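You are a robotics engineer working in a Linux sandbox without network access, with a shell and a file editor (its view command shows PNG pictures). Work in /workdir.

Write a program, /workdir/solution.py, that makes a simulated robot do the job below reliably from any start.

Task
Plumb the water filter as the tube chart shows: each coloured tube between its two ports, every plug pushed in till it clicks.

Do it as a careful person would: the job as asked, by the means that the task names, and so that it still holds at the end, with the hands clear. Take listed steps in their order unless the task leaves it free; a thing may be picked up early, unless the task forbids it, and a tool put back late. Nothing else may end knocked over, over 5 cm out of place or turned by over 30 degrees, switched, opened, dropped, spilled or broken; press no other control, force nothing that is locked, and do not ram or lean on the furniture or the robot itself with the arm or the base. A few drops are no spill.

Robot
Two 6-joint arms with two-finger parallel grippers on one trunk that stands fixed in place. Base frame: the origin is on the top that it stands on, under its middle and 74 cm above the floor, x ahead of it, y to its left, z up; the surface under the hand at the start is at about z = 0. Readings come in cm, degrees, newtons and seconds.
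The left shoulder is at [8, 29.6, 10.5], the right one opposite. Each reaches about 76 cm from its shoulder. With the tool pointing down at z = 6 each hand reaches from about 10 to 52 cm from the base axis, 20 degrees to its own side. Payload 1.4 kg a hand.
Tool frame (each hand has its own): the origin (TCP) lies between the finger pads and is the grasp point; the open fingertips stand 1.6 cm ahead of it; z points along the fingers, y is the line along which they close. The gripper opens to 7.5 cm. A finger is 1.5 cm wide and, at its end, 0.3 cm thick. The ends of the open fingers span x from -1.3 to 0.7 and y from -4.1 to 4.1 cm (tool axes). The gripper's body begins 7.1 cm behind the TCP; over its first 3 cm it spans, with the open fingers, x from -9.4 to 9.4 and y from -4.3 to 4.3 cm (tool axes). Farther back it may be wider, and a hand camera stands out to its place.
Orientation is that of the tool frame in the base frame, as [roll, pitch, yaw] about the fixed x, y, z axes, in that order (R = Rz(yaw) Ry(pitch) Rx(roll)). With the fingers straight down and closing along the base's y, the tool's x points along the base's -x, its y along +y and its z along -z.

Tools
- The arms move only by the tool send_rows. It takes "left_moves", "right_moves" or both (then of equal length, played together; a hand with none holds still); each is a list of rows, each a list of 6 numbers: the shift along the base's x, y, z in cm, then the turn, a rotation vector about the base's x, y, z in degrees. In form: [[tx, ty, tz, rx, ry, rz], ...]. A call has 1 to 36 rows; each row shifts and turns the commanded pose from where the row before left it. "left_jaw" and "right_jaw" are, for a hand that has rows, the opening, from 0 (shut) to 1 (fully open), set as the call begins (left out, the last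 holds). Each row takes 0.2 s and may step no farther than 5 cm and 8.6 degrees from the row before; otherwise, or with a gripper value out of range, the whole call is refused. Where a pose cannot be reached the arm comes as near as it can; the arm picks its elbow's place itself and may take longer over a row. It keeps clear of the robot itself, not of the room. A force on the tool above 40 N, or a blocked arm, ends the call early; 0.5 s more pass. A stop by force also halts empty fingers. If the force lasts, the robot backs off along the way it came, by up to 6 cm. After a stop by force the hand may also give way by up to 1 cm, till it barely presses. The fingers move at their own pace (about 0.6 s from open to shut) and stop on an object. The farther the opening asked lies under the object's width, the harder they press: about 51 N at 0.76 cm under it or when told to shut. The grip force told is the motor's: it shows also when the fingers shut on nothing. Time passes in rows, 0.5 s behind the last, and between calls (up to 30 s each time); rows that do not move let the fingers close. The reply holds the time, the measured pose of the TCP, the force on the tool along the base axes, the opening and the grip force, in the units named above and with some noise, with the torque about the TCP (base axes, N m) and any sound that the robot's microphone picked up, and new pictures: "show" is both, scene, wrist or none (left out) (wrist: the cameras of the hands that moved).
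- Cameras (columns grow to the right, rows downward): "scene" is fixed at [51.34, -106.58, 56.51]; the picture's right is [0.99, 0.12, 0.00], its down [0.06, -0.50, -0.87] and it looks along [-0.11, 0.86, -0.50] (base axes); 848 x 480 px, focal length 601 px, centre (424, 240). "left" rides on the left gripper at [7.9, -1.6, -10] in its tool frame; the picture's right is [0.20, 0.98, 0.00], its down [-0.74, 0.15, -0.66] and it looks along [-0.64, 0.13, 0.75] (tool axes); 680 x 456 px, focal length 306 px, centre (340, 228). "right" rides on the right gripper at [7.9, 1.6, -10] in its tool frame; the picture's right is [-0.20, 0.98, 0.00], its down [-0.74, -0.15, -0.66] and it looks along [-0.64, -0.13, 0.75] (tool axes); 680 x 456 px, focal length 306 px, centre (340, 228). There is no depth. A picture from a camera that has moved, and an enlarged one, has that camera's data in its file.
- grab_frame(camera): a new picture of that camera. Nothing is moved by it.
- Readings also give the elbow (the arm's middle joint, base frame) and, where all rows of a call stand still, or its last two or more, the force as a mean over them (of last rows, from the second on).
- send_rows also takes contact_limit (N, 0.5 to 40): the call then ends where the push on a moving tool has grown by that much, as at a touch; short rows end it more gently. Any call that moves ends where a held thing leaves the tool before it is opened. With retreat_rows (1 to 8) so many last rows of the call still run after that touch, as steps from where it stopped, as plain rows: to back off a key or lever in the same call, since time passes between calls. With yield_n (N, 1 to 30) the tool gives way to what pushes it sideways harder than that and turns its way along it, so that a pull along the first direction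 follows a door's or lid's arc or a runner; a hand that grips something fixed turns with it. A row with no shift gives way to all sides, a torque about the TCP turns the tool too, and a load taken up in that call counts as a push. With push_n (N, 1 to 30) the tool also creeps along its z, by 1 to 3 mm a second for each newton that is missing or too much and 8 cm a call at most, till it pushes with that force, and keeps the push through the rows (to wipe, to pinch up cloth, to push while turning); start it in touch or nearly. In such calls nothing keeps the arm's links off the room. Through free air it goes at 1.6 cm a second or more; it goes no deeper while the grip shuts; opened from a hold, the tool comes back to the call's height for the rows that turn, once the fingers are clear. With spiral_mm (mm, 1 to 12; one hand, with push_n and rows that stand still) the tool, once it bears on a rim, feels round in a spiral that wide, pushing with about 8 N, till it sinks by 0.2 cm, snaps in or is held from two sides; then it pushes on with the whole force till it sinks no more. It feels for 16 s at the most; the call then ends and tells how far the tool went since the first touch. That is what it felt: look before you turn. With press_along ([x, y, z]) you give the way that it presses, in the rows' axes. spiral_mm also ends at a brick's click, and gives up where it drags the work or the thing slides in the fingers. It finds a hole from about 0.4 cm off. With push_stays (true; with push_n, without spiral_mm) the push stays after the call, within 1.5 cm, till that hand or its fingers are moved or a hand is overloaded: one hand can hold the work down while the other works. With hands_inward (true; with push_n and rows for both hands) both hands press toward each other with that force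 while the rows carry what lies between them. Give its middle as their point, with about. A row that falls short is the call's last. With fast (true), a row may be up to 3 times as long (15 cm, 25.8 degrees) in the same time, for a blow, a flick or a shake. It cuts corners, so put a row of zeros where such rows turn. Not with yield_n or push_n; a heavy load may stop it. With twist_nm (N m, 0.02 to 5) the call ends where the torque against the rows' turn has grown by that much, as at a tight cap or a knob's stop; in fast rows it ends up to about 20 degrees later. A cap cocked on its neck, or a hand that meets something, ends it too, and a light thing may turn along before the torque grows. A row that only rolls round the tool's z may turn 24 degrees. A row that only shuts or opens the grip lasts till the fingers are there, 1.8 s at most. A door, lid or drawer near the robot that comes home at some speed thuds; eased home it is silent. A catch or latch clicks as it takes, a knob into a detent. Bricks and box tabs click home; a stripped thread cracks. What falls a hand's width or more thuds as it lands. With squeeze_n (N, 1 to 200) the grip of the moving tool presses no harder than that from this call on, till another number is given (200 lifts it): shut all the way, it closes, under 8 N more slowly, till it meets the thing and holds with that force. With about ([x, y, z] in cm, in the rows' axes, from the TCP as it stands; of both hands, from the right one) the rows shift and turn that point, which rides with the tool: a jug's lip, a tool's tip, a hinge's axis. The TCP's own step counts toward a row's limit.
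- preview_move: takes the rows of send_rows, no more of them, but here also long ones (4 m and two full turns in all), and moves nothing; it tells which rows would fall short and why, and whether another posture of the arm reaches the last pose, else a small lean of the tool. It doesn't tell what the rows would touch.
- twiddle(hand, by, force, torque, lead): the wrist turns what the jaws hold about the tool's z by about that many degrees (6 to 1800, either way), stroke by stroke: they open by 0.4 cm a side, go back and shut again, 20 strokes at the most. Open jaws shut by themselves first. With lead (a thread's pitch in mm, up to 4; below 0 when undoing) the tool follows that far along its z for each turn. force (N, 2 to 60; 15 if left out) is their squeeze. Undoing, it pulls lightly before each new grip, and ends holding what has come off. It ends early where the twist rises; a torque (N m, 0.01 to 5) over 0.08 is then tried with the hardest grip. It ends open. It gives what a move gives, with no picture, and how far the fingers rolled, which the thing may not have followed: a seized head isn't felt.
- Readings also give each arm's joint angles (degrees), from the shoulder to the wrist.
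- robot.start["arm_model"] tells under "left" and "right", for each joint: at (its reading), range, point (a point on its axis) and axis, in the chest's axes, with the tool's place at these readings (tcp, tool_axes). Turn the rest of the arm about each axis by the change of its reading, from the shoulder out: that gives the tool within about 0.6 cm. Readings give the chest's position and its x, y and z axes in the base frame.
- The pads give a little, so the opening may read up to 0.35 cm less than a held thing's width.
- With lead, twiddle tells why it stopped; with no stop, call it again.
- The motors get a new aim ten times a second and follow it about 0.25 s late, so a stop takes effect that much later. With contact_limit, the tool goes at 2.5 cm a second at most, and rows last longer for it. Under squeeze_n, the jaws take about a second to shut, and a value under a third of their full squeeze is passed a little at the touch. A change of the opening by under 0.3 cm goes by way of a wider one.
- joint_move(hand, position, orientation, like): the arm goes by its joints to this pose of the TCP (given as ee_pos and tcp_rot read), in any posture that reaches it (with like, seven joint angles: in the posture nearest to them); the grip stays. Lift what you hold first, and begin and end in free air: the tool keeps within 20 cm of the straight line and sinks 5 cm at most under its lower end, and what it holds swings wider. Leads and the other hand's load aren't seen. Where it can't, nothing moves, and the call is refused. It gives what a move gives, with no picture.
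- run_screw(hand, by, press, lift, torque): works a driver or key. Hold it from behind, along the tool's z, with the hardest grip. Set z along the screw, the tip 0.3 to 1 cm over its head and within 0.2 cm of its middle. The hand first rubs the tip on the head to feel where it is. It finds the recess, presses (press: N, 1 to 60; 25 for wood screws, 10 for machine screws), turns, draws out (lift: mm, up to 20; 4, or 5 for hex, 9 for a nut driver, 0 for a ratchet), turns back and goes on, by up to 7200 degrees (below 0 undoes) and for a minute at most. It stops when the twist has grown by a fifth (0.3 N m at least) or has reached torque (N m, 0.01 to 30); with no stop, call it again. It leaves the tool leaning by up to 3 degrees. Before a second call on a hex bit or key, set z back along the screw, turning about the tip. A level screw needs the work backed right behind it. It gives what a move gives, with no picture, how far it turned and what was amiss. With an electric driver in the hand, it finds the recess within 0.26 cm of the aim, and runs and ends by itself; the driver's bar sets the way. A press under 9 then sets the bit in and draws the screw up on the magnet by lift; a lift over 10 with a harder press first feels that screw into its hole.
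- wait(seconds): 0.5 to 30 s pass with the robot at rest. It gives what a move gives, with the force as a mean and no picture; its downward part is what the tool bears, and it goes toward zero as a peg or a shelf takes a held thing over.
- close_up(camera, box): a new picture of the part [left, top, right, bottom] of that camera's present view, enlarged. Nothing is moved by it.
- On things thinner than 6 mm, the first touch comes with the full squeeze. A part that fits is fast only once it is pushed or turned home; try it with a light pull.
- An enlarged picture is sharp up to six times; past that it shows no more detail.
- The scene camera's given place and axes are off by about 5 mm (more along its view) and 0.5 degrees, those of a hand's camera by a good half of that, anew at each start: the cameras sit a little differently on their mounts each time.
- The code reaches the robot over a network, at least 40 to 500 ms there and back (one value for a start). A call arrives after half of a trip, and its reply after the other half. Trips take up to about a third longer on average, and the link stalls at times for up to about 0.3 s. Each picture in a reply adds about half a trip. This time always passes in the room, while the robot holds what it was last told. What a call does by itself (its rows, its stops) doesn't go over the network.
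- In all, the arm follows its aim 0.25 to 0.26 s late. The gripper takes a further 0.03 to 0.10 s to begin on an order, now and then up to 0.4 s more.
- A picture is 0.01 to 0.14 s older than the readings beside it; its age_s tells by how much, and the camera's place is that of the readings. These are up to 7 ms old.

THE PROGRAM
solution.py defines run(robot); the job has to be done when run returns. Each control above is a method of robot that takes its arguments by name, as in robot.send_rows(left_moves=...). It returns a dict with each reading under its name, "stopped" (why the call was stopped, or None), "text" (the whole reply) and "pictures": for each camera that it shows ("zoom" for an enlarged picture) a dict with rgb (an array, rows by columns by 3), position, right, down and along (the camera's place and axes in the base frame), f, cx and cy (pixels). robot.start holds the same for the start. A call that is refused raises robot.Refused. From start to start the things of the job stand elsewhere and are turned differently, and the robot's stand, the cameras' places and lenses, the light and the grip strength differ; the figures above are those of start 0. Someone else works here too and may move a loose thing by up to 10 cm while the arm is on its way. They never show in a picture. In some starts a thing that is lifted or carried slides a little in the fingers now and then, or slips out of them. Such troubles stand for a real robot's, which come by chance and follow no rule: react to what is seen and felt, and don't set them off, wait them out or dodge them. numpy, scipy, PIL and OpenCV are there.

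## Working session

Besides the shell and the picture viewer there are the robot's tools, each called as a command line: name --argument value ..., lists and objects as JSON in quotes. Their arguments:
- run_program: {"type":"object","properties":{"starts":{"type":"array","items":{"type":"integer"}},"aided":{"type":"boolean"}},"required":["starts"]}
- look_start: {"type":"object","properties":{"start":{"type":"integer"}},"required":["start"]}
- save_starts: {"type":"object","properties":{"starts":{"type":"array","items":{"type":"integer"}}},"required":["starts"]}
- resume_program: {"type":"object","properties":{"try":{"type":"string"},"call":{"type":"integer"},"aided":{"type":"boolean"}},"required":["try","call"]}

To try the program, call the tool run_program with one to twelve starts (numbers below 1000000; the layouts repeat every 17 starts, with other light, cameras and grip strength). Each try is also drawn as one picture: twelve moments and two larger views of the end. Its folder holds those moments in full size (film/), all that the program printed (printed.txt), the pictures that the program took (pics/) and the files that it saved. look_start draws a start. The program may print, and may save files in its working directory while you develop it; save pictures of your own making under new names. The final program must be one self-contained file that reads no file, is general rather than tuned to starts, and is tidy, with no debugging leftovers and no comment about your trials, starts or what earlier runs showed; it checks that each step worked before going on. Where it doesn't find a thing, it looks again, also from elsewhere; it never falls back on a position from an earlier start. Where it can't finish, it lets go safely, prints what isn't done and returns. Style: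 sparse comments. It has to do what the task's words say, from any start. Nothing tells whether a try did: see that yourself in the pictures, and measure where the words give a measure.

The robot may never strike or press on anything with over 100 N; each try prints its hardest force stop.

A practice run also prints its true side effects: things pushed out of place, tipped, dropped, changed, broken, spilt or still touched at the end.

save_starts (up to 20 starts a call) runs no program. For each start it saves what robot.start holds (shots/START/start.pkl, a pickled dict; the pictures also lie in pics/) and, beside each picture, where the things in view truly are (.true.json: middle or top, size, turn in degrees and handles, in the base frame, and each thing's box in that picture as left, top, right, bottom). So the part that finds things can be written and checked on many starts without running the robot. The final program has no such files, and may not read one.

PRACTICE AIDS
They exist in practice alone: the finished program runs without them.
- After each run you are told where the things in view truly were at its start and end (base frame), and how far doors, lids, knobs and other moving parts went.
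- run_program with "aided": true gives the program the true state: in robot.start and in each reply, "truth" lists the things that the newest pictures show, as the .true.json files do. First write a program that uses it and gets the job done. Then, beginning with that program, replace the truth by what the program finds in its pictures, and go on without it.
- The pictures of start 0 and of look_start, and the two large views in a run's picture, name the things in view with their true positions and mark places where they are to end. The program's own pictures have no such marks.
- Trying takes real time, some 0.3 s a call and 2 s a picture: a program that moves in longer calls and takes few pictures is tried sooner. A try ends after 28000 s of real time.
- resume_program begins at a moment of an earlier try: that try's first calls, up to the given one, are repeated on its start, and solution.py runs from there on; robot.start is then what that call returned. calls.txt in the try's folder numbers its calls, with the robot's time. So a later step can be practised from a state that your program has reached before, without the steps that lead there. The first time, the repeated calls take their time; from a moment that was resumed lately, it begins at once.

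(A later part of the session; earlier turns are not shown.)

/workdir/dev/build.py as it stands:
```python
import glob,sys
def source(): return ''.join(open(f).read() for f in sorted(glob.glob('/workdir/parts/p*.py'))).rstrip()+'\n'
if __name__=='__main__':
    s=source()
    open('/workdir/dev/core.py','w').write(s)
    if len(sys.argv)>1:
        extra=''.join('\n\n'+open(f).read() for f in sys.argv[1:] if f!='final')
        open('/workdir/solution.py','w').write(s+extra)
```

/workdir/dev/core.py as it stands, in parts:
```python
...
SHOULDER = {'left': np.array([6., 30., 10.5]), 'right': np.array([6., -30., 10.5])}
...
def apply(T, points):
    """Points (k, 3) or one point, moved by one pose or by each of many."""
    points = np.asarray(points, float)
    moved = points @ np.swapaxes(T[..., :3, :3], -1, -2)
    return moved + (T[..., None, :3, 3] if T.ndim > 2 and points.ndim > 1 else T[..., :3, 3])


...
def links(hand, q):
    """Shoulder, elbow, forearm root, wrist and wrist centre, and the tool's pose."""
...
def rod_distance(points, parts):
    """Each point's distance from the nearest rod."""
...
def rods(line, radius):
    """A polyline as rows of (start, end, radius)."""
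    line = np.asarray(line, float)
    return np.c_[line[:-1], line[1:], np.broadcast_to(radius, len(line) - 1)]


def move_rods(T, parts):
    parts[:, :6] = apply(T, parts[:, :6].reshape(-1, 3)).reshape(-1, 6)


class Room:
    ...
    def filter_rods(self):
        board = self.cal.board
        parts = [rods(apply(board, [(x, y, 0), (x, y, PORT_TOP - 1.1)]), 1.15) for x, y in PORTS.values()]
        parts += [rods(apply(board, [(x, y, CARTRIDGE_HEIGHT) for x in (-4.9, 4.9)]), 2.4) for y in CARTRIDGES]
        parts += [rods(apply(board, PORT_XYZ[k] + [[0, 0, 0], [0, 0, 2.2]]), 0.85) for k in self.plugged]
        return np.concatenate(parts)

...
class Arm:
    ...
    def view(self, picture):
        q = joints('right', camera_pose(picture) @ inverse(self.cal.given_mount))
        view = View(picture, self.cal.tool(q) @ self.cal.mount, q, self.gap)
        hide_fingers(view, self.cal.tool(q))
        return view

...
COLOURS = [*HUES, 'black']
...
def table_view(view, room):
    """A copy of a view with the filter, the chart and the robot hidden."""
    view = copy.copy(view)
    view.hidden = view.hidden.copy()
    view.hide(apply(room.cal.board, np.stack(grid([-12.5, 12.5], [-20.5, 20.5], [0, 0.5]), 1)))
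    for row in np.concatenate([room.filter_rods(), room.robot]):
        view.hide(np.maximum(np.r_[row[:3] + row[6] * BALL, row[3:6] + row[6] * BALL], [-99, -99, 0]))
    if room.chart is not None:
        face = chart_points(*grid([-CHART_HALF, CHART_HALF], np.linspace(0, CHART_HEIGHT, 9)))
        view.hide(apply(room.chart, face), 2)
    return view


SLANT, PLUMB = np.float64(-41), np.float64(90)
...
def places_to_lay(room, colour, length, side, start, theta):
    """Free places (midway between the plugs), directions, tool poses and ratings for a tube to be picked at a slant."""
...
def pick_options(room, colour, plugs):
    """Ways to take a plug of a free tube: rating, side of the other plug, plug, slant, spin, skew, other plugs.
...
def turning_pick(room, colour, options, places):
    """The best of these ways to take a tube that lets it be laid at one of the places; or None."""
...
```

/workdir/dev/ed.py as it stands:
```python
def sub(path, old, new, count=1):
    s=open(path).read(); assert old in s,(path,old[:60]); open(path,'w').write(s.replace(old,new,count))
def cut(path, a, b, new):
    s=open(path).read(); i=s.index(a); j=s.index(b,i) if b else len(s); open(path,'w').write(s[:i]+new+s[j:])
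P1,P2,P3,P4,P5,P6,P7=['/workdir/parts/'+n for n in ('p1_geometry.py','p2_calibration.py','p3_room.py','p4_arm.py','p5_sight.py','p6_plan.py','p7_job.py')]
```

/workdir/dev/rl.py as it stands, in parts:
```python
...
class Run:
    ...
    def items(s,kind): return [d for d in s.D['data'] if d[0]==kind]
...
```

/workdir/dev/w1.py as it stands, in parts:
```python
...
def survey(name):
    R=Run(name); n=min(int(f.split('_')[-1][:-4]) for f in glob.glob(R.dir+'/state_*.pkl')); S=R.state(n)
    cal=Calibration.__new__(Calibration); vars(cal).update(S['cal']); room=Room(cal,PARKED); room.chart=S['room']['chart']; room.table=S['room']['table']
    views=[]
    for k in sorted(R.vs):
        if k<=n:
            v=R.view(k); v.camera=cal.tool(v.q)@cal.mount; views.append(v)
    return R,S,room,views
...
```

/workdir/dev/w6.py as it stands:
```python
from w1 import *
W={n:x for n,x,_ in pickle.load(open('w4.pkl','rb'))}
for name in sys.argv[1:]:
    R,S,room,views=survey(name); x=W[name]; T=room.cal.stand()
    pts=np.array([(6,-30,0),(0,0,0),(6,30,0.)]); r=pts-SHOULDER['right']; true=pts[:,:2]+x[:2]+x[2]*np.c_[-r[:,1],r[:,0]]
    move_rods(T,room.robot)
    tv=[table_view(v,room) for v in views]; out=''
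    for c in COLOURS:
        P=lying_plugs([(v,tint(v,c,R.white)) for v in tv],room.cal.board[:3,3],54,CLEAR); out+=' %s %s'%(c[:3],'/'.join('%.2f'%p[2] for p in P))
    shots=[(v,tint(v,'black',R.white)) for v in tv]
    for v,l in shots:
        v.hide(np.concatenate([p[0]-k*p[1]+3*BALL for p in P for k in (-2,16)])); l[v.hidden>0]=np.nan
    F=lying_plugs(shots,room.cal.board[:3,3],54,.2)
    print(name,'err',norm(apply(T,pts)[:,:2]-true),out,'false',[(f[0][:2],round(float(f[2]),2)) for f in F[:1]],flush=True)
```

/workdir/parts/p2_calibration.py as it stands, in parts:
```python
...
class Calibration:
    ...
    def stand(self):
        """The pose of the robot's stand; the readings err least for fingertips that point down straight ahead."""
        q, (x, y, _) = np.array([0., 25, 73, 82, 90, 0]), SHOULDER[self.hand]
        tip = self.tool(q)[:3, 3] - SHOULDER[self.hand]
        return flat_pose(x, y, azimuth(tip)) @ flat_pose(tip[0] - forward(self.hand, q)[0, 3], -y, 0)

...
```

```bash
cd /workdir/dev; cat > e14b.py <<'EOF'
from ed import *
sub(P5,'''    for row in np.concatenate([room.filter_rods(), room.robot]):
''','''    own = apply(room.cal.stand(), [SHOULDER['right'] * [1, 1, 0], *links('right', view.q)[0][:2]])
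    for row in np.concatenate([room.filter_rods(), room.robot, rods(own, 5.5)]):
''')
EOF
python3 e14b.py; python3 build.py; export OMP_NUM_THREADS=1 OPENBLAS_NUM_THREADS=1; time python3 w6.py $(cd ../runs; ls -d 037_* 036_* | grep -v 036_start100) 2>&1 | cut -c1-220
```

```text
036_start101 err [0.05 0.21 0.41]  red 0.92/0.86 ora 0.94/0.83 yel 0.91/0.83 gre 0.82/0.79 blu 0.82/0.79 bla 0.71/0.70 false [(array([-16.71,   4.77]), 0.48)]
036_start102 err [0.25 0.37 0.53]  red 0.87/0.81 ora 0.87/0.87 yel 0.84/0.82 gre 0.82/0.76 blu 0.88/0.87 bla 0.64/0.62 false [(array([ 83.82, -16.65]), 0.44)]
036_start105 err [0.3  0.31 0.32]  red 0.90/0.88 ora 0.94/0.85 yel 0.90/0.79 gre 0.83/0.72 blu 0.92/0.91 bla 0.65/0.65 false [(array([-19.06,   8.24]), 0.38)]
036_start114 err [0.41 0.71 1.12]  red 0.87/0.85 ora 0.91/0.89 yel 0.88/0.86 gre 0.84/0.80 blu 0.91/0.89 bla 0.65/0.62 false [(array([-16.83,   4.23]), 0.46)]
036_start115 err [0.26 0.24 0.21]  red 0.86/0.86 ora 0.90/0.90 yel 0.72/0.71 gre 0.82/0.78 blu 0.86/0.84 bla 0.67/0.66 false [(array([47.1 , 37.26]), 0.44)]
036_start116 err [0.06 0.13 0.2 ]  red 0.83/0.80 ora 0.85/0.82 yel 0.88/0.85 gre 0.79/0.78 blu 0.86/0.84 bla 0.66/0.59 false [(array([76.71, 11.19]), 0.47)]
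036_start117 err [0.15 0.15 0.14]  red 0.84/0.82 ora 0.92/0.90 yel 0.92/0.92 gre 0.86/0.74 blu 0.90/0.89 bla 0.66/0.66 false [(array([ 77.05, -55.53]), 0.43)]
036_start118 err [0.09 0.33 0.58]  red 0.88/0.81 ora 0.90/0.87 yel 0.87/0.80 gre 0.83/0.81 blu 0.79/0.78 bla 0.62/0.60 false [(array([-16.02,   4.37]), 0.47)]
036_start97 err [0.55 0.77 1.08]  red 0.86/0.85 ora 0.89/0.88 yel 0.93/0.91 gre 0.76/0.76 blu 0.87/0.85 bla 0.66/0.63 false [(array([-15.98,   4.28]), 0.48)]
036_start98 err [0.03 0.09 0.18]  red 0.90/0.90 ora 0.93/0.92 yel 0.74/0.70 gre 0.83/0.78 blu 0.84/0.81 bla 0.69/0.65 false [(array([45.78, 38.89]), 0.41)]
036_start99 err [0.1  0.08 0.09]  red 0.84/0.80 ora 0.91/0.90 yel 0.92/0.87 gre 0.86/0.79 blu 0.88/0.87 bla 0.66/0.64 false [(array([-17.89,   4.81]), 0.47)]
037_start131 err [0.46 0.67 0.91]  red 0.88/0.86 ora 0.94/0.92 yel 0.91/0.88 gre 0.78/0.76 blu 0.88/0.85 bla 0.62/0.62 false [(array([-16.64,   4.5 ]), 0.47)]
037_start132 err [0.07 0.1  0.25]  red 0.84/0.81 ora 0.89/0.76 yel 0.83/0.80 gre 0.82/0.77 blu 0.84/0.80 bla 0.63/0.62 false [(array([ 96.57, -12.06]), 0.43)]
037_start133 err [0.21 0.21 0.22]  red 0.82/0.78 ora 0.93/0.92 yel 0.96/0.91 gre 0.86/0.84 blu 0.91/0.91 bla 0.67/0.66 false [(array([ 77.18, -60.07]), 0.47)]
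037_start134 err [0.12 0.14 0.15]  red 0.86/0.83 ora 0.89/0.88 yel 0.91/0.91 gre 0.78/0.75 blu 0.89/0.89 bla 0.65/0.63 false [(array([77.24, 14.98]), 0.46)]
037_start135 err [0.11 0.23 0.39]  red 0.92/0.83 ora 0.89/0.82 yel 0.94/0.89 gre 0.78/0.71 blu 0.84/0.83 bla 0.67/0.64 false [(array([-16.29,   4.32]), 0.44)]
037_start136 err [0.37 0.34 0.44]  red 0.87/0.84 ora 0.90/0.82 yel 0.82/0.82 gre 0.66/0.65 blu 0.88/0.79 bla 0.60/0.58 false [(array([ 81.69, -14.78]), 0.42)]
037_start137 err [0.25 0.17 0.31]  red 0.85/0.81 ora 0.92/0.83 yel 0.96/0.88 gre 0.83/0.76 blu 0.87/0.87 bla 0.63/0.59 false [(array([-13.06,   4.47]), 0.47)]
037_start138 err [0.31 0.38 0.46]  red 0.82/0.73 ora 0.87/0.86 yel 0.93/0.88 gre 0.83/0.82 blu 0.84/0.82 bla 0.62/0.62 false [(array([-18.61,  26.27]), 0.47)]
037_start139 err [0.29 0.37 0.45]  red 0.88/0.87 ora 0.90/0.75 yel 0.86/0.84 gre 0.79/0.68 blu 0.89/0.88 bla 0.64/0.61 false [(array([ 90.7 , -10.33]), 0.45)]
037_start140 err [0.31 0.51 0.71]  red 0.82/0.82 ora 0.90/0.80 yel 0.94/0.87 gre 0.80/0.73 blu 0.88/0.84 bla 0.68/0.67 false [(array([77.36,  9.39]), 0.42)]
037_start142 err [0.16 0.25 0.33]  red 0.85/0.83 ora 0.97/0.96 yel 0.72/0.62 gre 0.87 blu 0.95/0.92 bla 0.64/0.60 false [(array([ 93.32, -10.7 ]), 0.45)]
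037_start143 err [0.23 0.35 0.46]  red 0.90/0.87 ora 0.98/0.92 yel 0.87/0.78 gre 0.78 blu 0.92/0.89 bla 0.65/0.64 false [(array([-15.84,   8.06]), 0.39)]
real	3m56.595s
user	3m55.008s
sys	0m1.488s
```

```bash
cd /workdir/dev; export OMP_NUM_THREADS=1 OPENBLAS_NUM_THREADS=1; cat > w7.py <<'EOF'
from w1 import *
for name in sys.argv[1:]:
    R,S,room,views=survey(name); room.tubes=dict(S['room']['tubes'])
    old=room.robot.copy(); old[old[:,0]==8,0]=7.5; old[old[:,3]==8,3]=7.5; move_rods(room.cal.stand(),room.robot); new=room.robot
    P=[it[5] for it in R.items('lying_plugs') if it[1]<=16][:6]; out=''
    for c,plugs in zip(COLOURS,P):
        if min(rod_distance([p[0] for p in plugs],new).min(),rod_distance([p[0] for p in plugs],old).min())>9 or c=='black': continue
        t=[t for t in S['tubes'] if t['colour']==c][0]; out+=' | '+c
        for room.robot in (old,new):
            o=pick_options(room,c,plugs); out+='  %.2f'%o[0][0] if o else ' none'
            for side in (1,-1):
                places=[np.concatenate(v) for v in zip(*[places_to_lay(room,c,t['length'],side,t['place'],th) for th in (SLANT,PLUMB)])]
                k=turning_pick(room,c,o,places); out+=' (%.2f %d)'%(k[0],k[3]) if k else ' NONE'
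    print(name,out,flush=True)
EOF
time python3 w7.py $(cd ../runs; ls -d 037_*)
```

```text
037_start131  | yellow  1.00 (1.00 90) (1.00 90)  1.00 (1.00 90) (1.00 90)
037_start132  | green  0.76 (0.54 -95) (0.54 -95)  0.72 (0.47 -95) (0.47 -95) | blue  0.96 (0.62 -95) (0.60 -95)  0.96 (0.62 -95) (0.60 -95)
037_start133 
037_start134  | yellow  1.00 (0.96 -95) (1.00 90)  1.00 (0.96 -95) (1.00 90)
037_start135 
037_start136  | green  0.79 (0.24 -95) (0.24 -95)  0.78 (0.24 -95) (0.24 -95) | blue  0.99 (0.99 -90) (0.99 -90)  0.99 (0.99 -90) (0.99 -90)
037_start137  | yellow  0.97 (0.75 -110) (0.97 105)  0.97 (0.75 -110) (0.97 105)
037_start138  | green  0.97 (0.93 95) (0.96 95)  0.97 (0.97 105) (0.96 95)
037_start139  | green  0.88 (0.21 -85) (0.21 -85)  0.95 (0.44 -85) (0.83 90)
037_start140  | yellow  1.00 (1.00 90) (0.99 90)  1.00 (1.00 90) (0.99 90) | green  1.00 (1.00 90) (0.50 -90)  1.00 (1.00 90) (1.00 90)
037_start142  | green  0.98 (0.96 95) (0.96 95)  0.85 (0.85 125) (0.85 125)
037_start143  | green  0.97 (0.50 -95) (0.97 105)  0.95 (0.50 -95) (0.95 110)
real	1m4.408s
user	1m1.013s
sys	0m3.114s
```

```bash
cd /workdir; ls; ls dev | head -100; wc -l parts/*.py; cat dev/plan.json; cat dev/build.py
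```

```text
__pycache__
dev
parts
pics
runs
shots
solution.py
start0
__pycache__
a1.py
a2.py
a3.py
build.py
c1.py
c2.py
c3.py
c4.py
c5.py
c6.py
c7.py
cal12.pkl
cals.pkl
core.py
e1.py
e10a.py
e12a.py
e12b.py
e13a.py
e13b.py
e13c.py
e13d.py
e13e.py
e14a.py
e14b.py
e2.py
e3.py
e4.py
e_ctx8a.py
e_ctx8b.py
e_ctx8c.py
ed.py
f1.py
f2.py
f3.py
fake.py
g1.py
g2.py
g3.py
g4.py
g5.py
g6.py
g7.py
g8.py
grip.pkl
h1.py
h10.py
h11.py
h2.py
h3.py
h4.py
h5.py
h6.py
h7.py
h8.py
h9.py
k1.py
k2.py
k3.pkl
k3.py
k4.py
k5.py
k6.py
kin.py
lg.sh
m1.py
m2.py
m3.py
m4.py
m5.py
mont.py
n0.py
n1.py
n2.py
near.py
ov.py
ov2.py
parts_v1
parts_v2
parts_v3
parts_v4
parts_v5
parts_v6
plan.json
pm.py
pv.py
r0.pkl
r0.py
r1.py
r2.py
r3.py
r4.pkl
r4.py
r5.py
rl.py
rows.py
s1.py
sg.sh
solution_035.py
   197 parts/p1_geometry.py
   288 parts/p2_calibration.py
   226 parts/p3_room.py
   175 parts/p4_arm.py
   353 parts/p5_sight.py
   380 parts/p6_plan.py
   589 parts/p7_job.py
  2208 total
{}
import glob,sys
def source(): return ''.join(open(f).read() for f in sorted(glob.glob('/workdir/parts/p*.py'))).rstrip()+'\n'
if __name__=='__main__':
    s=source()
    open('/workdir/dev/core.py','w').write(s)
    if len(sys.argv)>1:
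        extra=''.join('\n\n'+open(f).read() for f in sys.argv[1:] if f!='final')
        open('/workdir/solution.py','w').write(s+extra)
```

```bash
cd /workdir; diff -r dev/parts_v6 parts | head -400
```

```text
diff -r dev/parts_v6/p2_calibration.py parts/p2_calibration.py
225a226,231
>     def stand(self):
>         """The pose of the robot's stand; the readings err least for fingertips that point down straight ahead."""
>         q, (x, y, _) = np.array([0., 25, 73, 82, 90, 0]), SHOULDER[self.hand]
>         tip = self.tool(q)[:3, 3] - SHOULDER[self.hand]
>         return flat_pose(x, y, azimuth(tip)) @ flat_pose(tip[0] - forward(self.hand, q)[0, 3], -y, 0)
> 
diff -r dev/parts_v6/p3_room.py parts/p3_room.py
58a59,62
> def move_rods(T, parts):
>     parts[:, :6] = apply(T, parts[:, :6].reshape(-1, 3)).reshape(-1, 6)
> 
> 
69c73
<             *[rods([(x, y - 8.5, -1), (x, y + 8.5, -1)], 2.6) for x in (4, 7.5) for y in (-30, 30)]])
---
>             *[rods([(x, y - 8.5, -1), (x, y + 8.5, -1)], 2.6) for x in (4, 8) for y in (-30, 30)]])
diff -r dev/parts_v6/p5_sight.py parts/p5_sight.py
213c213
<     for spot in plug_spots(shots, table_grid(centre, reach, 0.3, PLUG_RADIUS), 6, average):
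---
>     for spot in plug_spots(shots, table_grid(centre, reach, 0.3, PLUG_RADIUS), 3 + reach // 5, average):
345c345,346
<     for row in np.concatenate([room.filter_rods(), room.robot]):
---
>     own = apply(room.cal.stand(), [SHOULDER['right'] * [1, 1, 0], *links('right', view.q)[0][:2]])
>     for row in np.concatenate([room.filter_rods(), room.robot, rods(own, 5.5)]):
diff -r dev/parts_v6/p7_job.py parts/p7_job.py
3a4
> CLEAR = 0.55  # the match from which on a plug is not mistaken for anything else
50a52
>         move_rods(self.cal.stand(), self.room.robot)
55c57
<             plugs = lying_plugs(shots, self.cal.board[:3, 3], 54)
---
>             plugs = lying_plugs(shots, self.cal.board[:3, 3], 54, CLEAR)
97,98c99,100
<                     parts, tube.rest = self.room.tubes[tube.colour], apply(change, tube.rest)
<                     parts[:, :6] = apply(change, parts[:, :6].reshape(-1, 3)).reshape(-1, 6)
---
>                     tube.rest = apply(change, tube.rest)
>                     move_rods(change, self.room.tubes[tube.colour])
108a111,127
>     def plugs_near(self, tube, spot, expected):
>         """The plugs of a free tube round a spot on the table, and points on the tube if it lies flat."""
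>         view = self.look_at(spot, (0., 15, 30), (22, 26, 30) if expected else (30, 36))
>         shots = self.shots(tube, [table_view(view, self.room)])
>         plugs = lying_plugs(shots, spot, 20)
>         if plugs and (not expected or len(plugs) < 2 or norm(plugs[0][0] - spot) > 7):
>             spot = plugs[0][0]
>             view = self.look_at(spot, (0., 15, 30), (22, 26, 30))
>             shots = self.shots(tube, [table_view(view, self.room)])
>             plugs = lying_plugs(shots, spot, 16)
>         if plugs and tube.misses < 2:
>             return plugs, tube_trace(shots, plugs)
>         if plugs or self.room.firm_distance(spot, False) < 8:
>             raised = self.find_raised(tube, plugs[0][0] if plugs else spot * [1, 1, 0] + 4 * UP, 14, [view])
>             plugs = [next((flat for flat in plugs if norm(flat[0] - plug[0]) < 0.6), plug) for plug in raised]
>         return plugs, ()
> 
110c129,130
<         """The plugs of a tube that is in no port: where it was last, or else anywhere on the table."""
---
>         """The plugs of a tube that is in no port: where it was last, or else where they are seen best."""
>         best = 0, [], ()
111a132
>             expected = k == 0 and tube.place is not None
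113,129c134
<                 view = self.look_at(spot, (0., 15, 30), (30, 36) if k else (22, 26, 30))
<                 shots = self.shots(tube, [table_view(view, self.room)])
<                 plugs = lying_plugs(shots, spot, 20)
<                 if plugs and (k or len(plugs) < 2 or norm(plugs[0][0] - spot) > 7):
<                     spot = plugs[0][0]
<                     view = self.look_at(spot, (0., 15, 30), (22, 26, 30))
<                     shots = self.shots(tube, [table_view(view, self.room)])
<                     plugs = lying_plugs(shots, spot, 16)
<                 if plugs and tube.misses < 2:
<                     self.note_lying(tube, plugs, tube_trace(shots, plugs))
<                     return plugs
<                 if plugs or self.room.firm_distance(spot, False) < 8:
<                     raised = self.find_raised(tube, plugs[0][0] if plugs else spot * [1, 1, 0] + 4 * UP, 14, [view])
<                     plugs = [next((flat for flat in plugs if norm(flat[0] - plug[0]) < 0.6), plug) for plug in raised]
<                 if plugs:
<                     self.note_lying(tube, plugs)
<                     return plugs
---
>                 plugs, trace = self.plugs_near(tube, spot, expected)
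132c137,144
<         raise Setback('it is nowhere to be seen')
---
>             if plugs and plugs[0][2] > best[0]:
>                 best = plugs[0][2], plugs, trace
>                 if best[0] > CLEAR or (expected and tube.misses != 3):
>                     break
>         if not best[1]:
>             raise Setback('it is nowhere to be seen')
>         self.note_lying(tube, *best[1:])
>         return best[1]
463a476
>             self.still_holds()
473d485
<             self.still_holds()
485c497,498
<         pushed = max(self.depth(), STEM + 0.3)
---
>         pushed = self.depth()
>         seated = shifted(seated, max(STEM + 0.3 - pushed, 0) * UP)  # it may stick out farther than it seemed to
```

```bash
cd /workdir/dev; python3 build.py wrap.py; awk 'length>120' core.py; python3 -m pyflakes core.py 2>&1 | head; cat wrap.py
```

```text
python3.13: No module named pyflakes
# ---- development wrapper ----
import pickle, time, os, json, traceback, functools
np.set_printoptions(precision=2, suppress=True, linewidth=220)
LOG = open('log.txt', 'w', buffering=1)
class Rec:
    def __init__(s, rb, n=0): s.rb, s.start, s.n, s.Refused, s.t, s.truth, s.keep = rb, rb.start, n, rb.Refused, 0, None, []
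    def __getattr__(s, name):
        def f(**k):
            s.n += 1; r = getattr(s.rb, name)(**k); s.t = r.get('time', s.t); s.truth = r.get('truth', s.truth) if r.get('pictures') else s.truth
            extra = [l[:150] for l in r.get('text', '').split('\n') if not l.startswith(('left_', 'right_', 'chest', 'time', 'right joints', 'left joints', 'stops so far', 'stopped in'))]
            if name == 'send_rows':
                rows = k.get('right_moves', k.get('left_moves'))
                s.keep.append((s.n, k, {a: b for a, b in r.items() if a not in ('pictures', 'truth')}))
                if extra or r['stopped']: say('   !', (r['stopped'] or '')[:110], extra, 'F', r['right_wrist_force'], 'at', r['right_ee_pos'])
            return r
        return f
R = None; DEPTH = [0]; DATA = []
T0 = time.time(); LIMIT = dict(setbacks=9, time=1800)
class Abort(Exception): pass
def say(*a): print('%4d %4.0f' % (R.n, R.t), ' ' * DEPTH[0], *a, file=LOG)
def short(v):
    if isinstance(v, Tube): return v.colour
    if isinstance(v, (View, Room)): return '.'
    if isinstance(v, np.ndarray): return str(v[:3, 3] if v.shape == (4, 4) else v) if v.size <= 16 else 'arr%s' % (v.shape,)
    if isinstance(v, (list, tuple)): return '(' + ' '.join(short(k) for k in v[:6]) + ')'
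    if isinstance(v, dict): return '{' + ' '.join('%s:%s' % (a, short(b)) for a, b in list(v.items())[:2]) + '}'
    if isinstance(v, (float, np.floating)): return '%.2f' % v
    return str(v)[:20]
def spy(owner, name, args=True, after=None):
    f = getattr(owner, name) if isinstance(owner, type) else owner[name]
    @functools.wraps(f)
    def g(*a, **k):
        t = time.process_time()
        if args == 'pre': say('>', name, short(a[1:]))
        DEPTH[0] += 1
        try: r = f(*a, **k)
        except Setback as e: DEPTH[0] -= 1; say('x', name, e); raise
        DEPTH[0] -= 1
        t = time.process_time() - t
        if args != 'pre' or r is not None or after: say('<', name, short(a[1:]) if args is True else '', '=', short(r) if name != 'pick_options' else '', after(a, r) if after else '', '[%.1fs]' % t if t > .5 else '')
        return r
    setattr(owner, name, g) if isinstance(owner, type) else owner.__setitem__(name, g)
def true_plugs(colour):
    T = R.truth
    if T is None: return ''
    T = T['things'] if isinstance(T, dict) else T
    return ' '.join('%s y%.0f t%s' % (t['centre'], t['yaw'], t.get('tilt')) for t in T if t['name'] == colour + ' tube plug')
def keep_view(a, r):
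    v = copy.copy(r); v.rgb = v.hidden = None; DATA.append(('view', R.n, v, JOB.cal.tool(r.q), r.hidden.any(), R.truth)); r.n = R.n
    return ''
def note(kind):
    def f(a, r):
        shots = a[0] if isinstance(a[0], list) else [(a[0], None)]
        DATA.append((kind, R.n, [(getattr(v, 'n', None), v.camera) for v, _ in shots], CUR[0], [k for k in a[1:] if not isinstance(k, Room)], r, R.truth)); return true_plugs(CUR[0])
    return f
CUR = ['-']; SETBACKS = [0]; HOLE = [None]
def install():
    cv2.setNumThreads(1)
    G = globals()
    for n in ('find_free', 'find_raised', 'find_hanging', 'land', 'take', 'take_hanging', 'lay_down', 'seat', 'stand', 'raise_plug', 'let_go', 'inspect', 'lift'): spy(Job, n, 'pre')
    spy(Job, 'push_home', False, lambda a, r: np.mean(a[0].offsets, 0)); spy(Job, 'other_plug')
    def where(j):
        d = apply(j.arm.tool, j.tip()) - HOLE[0]; y = j.arm.tool[:3, 1]
        return 'f %.2f s %.2f F %s T %s w %s' % (d @ np.cross(UP, y), d @ y, j.arm.state.get('right_mean force'), j.arm.state['right_torque'], j.arm.gap)
    dp = Job.depth
    def depth(s):
        r = dp(s)
        if r > -0.55: say('< depth = %.2f' % r, where(s))
        return r
    Job.depth = depth
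    def hole(a, r): HOLE[0] = r; return 'off %s' % (r - a[0].port(a[2]))
    spy(Job, 'sight_hole', True, hole); spy(Job, 'follow_filter', False, lambda a, r: a[0].cal.values[19:])
    spy(Arm, 'settle', False, lambda a, r: 'err %s rot %s' % (apply(a[0].tool, a[2] if len(a) > 2 else [0, 0, 0]) - apply(a[1], a[2] if len(a) > 2 else [0, 0, 0]), turn_vector(a[0].tool[:3, :3] @ a[1][:3, :3].T)))
    spy(Arm, 'grip'); spy(Arm, 'travel', True, lambda a, r: 'err %s' % (a[0].posture() - a[1]))
    f = Arm.view
    def view(s, p): r = f(s, p); keep_view(None, r); return r
    Arm.view = view
    sg = G['second_grasp']
    def second(*a):
        r = sg(*a)
        if len(a[3]) == 3 or len(a) > 6: say('second_grasp', short(r))
        return r
    G['second_grasp'] = second
    for n in ('lying_plugs', 'raised_plugs', 'hanging_plug'): spy(G, n, False, note(n))
    spy(G, 'held_plug', False, lambda a, r: 'from %s th %.1f -> %.1f ' % (a[2][0], slant_of(a[2]), slant_of(r[0])) + note('held_plug')(a, r))
    spy(G, 'pick_options', False, lambda a, r: [(round(float(o[0]), 2), int(o[1]), int(o[3]), int(o[4]), int(o[5])) for o in r[:5]]); spy(G, 'lay_way', False) if 0 else None
    for n in ('first_ports', 'read_chart', 'plumbing_order'): spy(G, n, False)
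    spy(G, 'calibrate', False, lambda a, r: a[0].values)
    ff = G['fit_plug']
    def fp(*a, **k):
        r = ff(*a, **k)
        if len(a) == 5: say('confirm', short(r), 'from', short(a[1:3]), true_plugs(CUR[0])); note('confirm')(a, r)
        return r
    G['fit_plug'] = fp
    lg = Job.let_go
    def let_go(s, tube): SETBACKS[0] += 1; return lg(s, tube)
    Job.let_go = let_go
    st = Job.step
    def step(s, tube):
        CUR[0] = tube.colour; say('== step', tube.colour, tube.seated, 'cpu %.0f real %.0f' % (time.process_time(), time.time() - T0))
        if SETBACKS[0] >= LIMIT['setbacks'] or R.t > LIMIT['time']: raise Abort
        rb, state = s.arm.robot, s.arm.state; s.arm.robot = None
        pickle.dump(_plain(s, rb), open('state_%d.pkl' % R.n, 'wb')); s.arm.robot = rb
        st(s, tube)
    Job.step = step
def _plain(j, rb):
    return dict(white=j.white, offsets=j.offsets, tubes=[vars(t) for t in j.tubes], cal=vars(j.cal), room={k: v for k, v in vars(j.room).items() if k not in ('cal', 'robot')}, start={k: v for k, v in rb.start.items()})
_run = run; _Job = Job.__init__; JOB = None
def run(robot):
    global R
    resume = json.load(open('/workdir/dev/resume.json')).get(os.getcwd().split('start')[-1].split('_')[0]) if os.path.exists('/workdir/dev/resume.json') else None
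    R = Rec(robot, resume['call'] if resume else 0); install()
    def init(s, rb):
        global JOB
        JOB = s
        if not resume:
            _Job(s, rb); me = json.load(open('/workdir/dev/plan.json')).get(os.getcwd().split('start')[-1], {})
            if me.get('order'):
                sv = s.survey
                def survey(): sv(); s.tubes = [t for c in me['order'] for t in s.tubes if t.colour == c]
                s.survey = survey
            if me.get('exec'): s.plumb = lambda: exec(open('/workdir/dev/' + me['exec']).read(), dict(globals(), job=s))
            return
        S = pickle.load(open('/workdir/runs/%s/state_%d.pkl' % (resume['try'], resume['call']), 'rb')); now = rb.start; rb.start = S['start']; _Job(s, rb)
        s.arm.state = now if 'right_ee_pos' in now else rb.wait(seconds=.5)
        s.white = S['white']; s.offsets = S.get('offsets', s.offsets); vars(s.cal).update(S['cal']); vars(s.room).update(S['room']); s.room.plugged = {p for t in S['tubes'] for p in t['seated']}
        for d in S['tubes']: t = Tube(d['colour'], d['ports']); vars(t).update(d); t.plan = None; s.tubes.append(t)
        s.survey = lambda: None
        if resume.get('exec'): s.plumb = lambda: exec(open('/workdir/dev/' + resume['exec']).read(), dict(globals(), job=s))
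        if resume.get('only'): s.plumb = lambda: [s.step(t) for t in s.tubes if t.colour in resume['only'] for _ in range(resume.get('steps', 6)) if len(t.seated) < 2]
    Job.__init__ = init
    try: _run(R)
    except Abort: print('aborted')
    except Exception: traceback.print_exc(file=LOG); print(traceback.format_exc()[-600:])
    finally:
        for d in DATA:
            if d[0] == 'view': d[2].__class__ = type('V', (), {}); 
        pickle.dump(dict(data=[(d[0], d[1], vars(d[2]), *d[3:]) if d[0] == 'view' else d for d in DATA], rows=R.keep, white=JOB.white, values=JOB.cal.values), open('data.pkl', 'wb'))
        import resource; print('time %.0f calls %d cpu %.0f real %.0f mem %d' % (R.t, R.n, time.process_time(), time.time() - T0, resource.getrusage(0).ru_maxrss / 1000))
```

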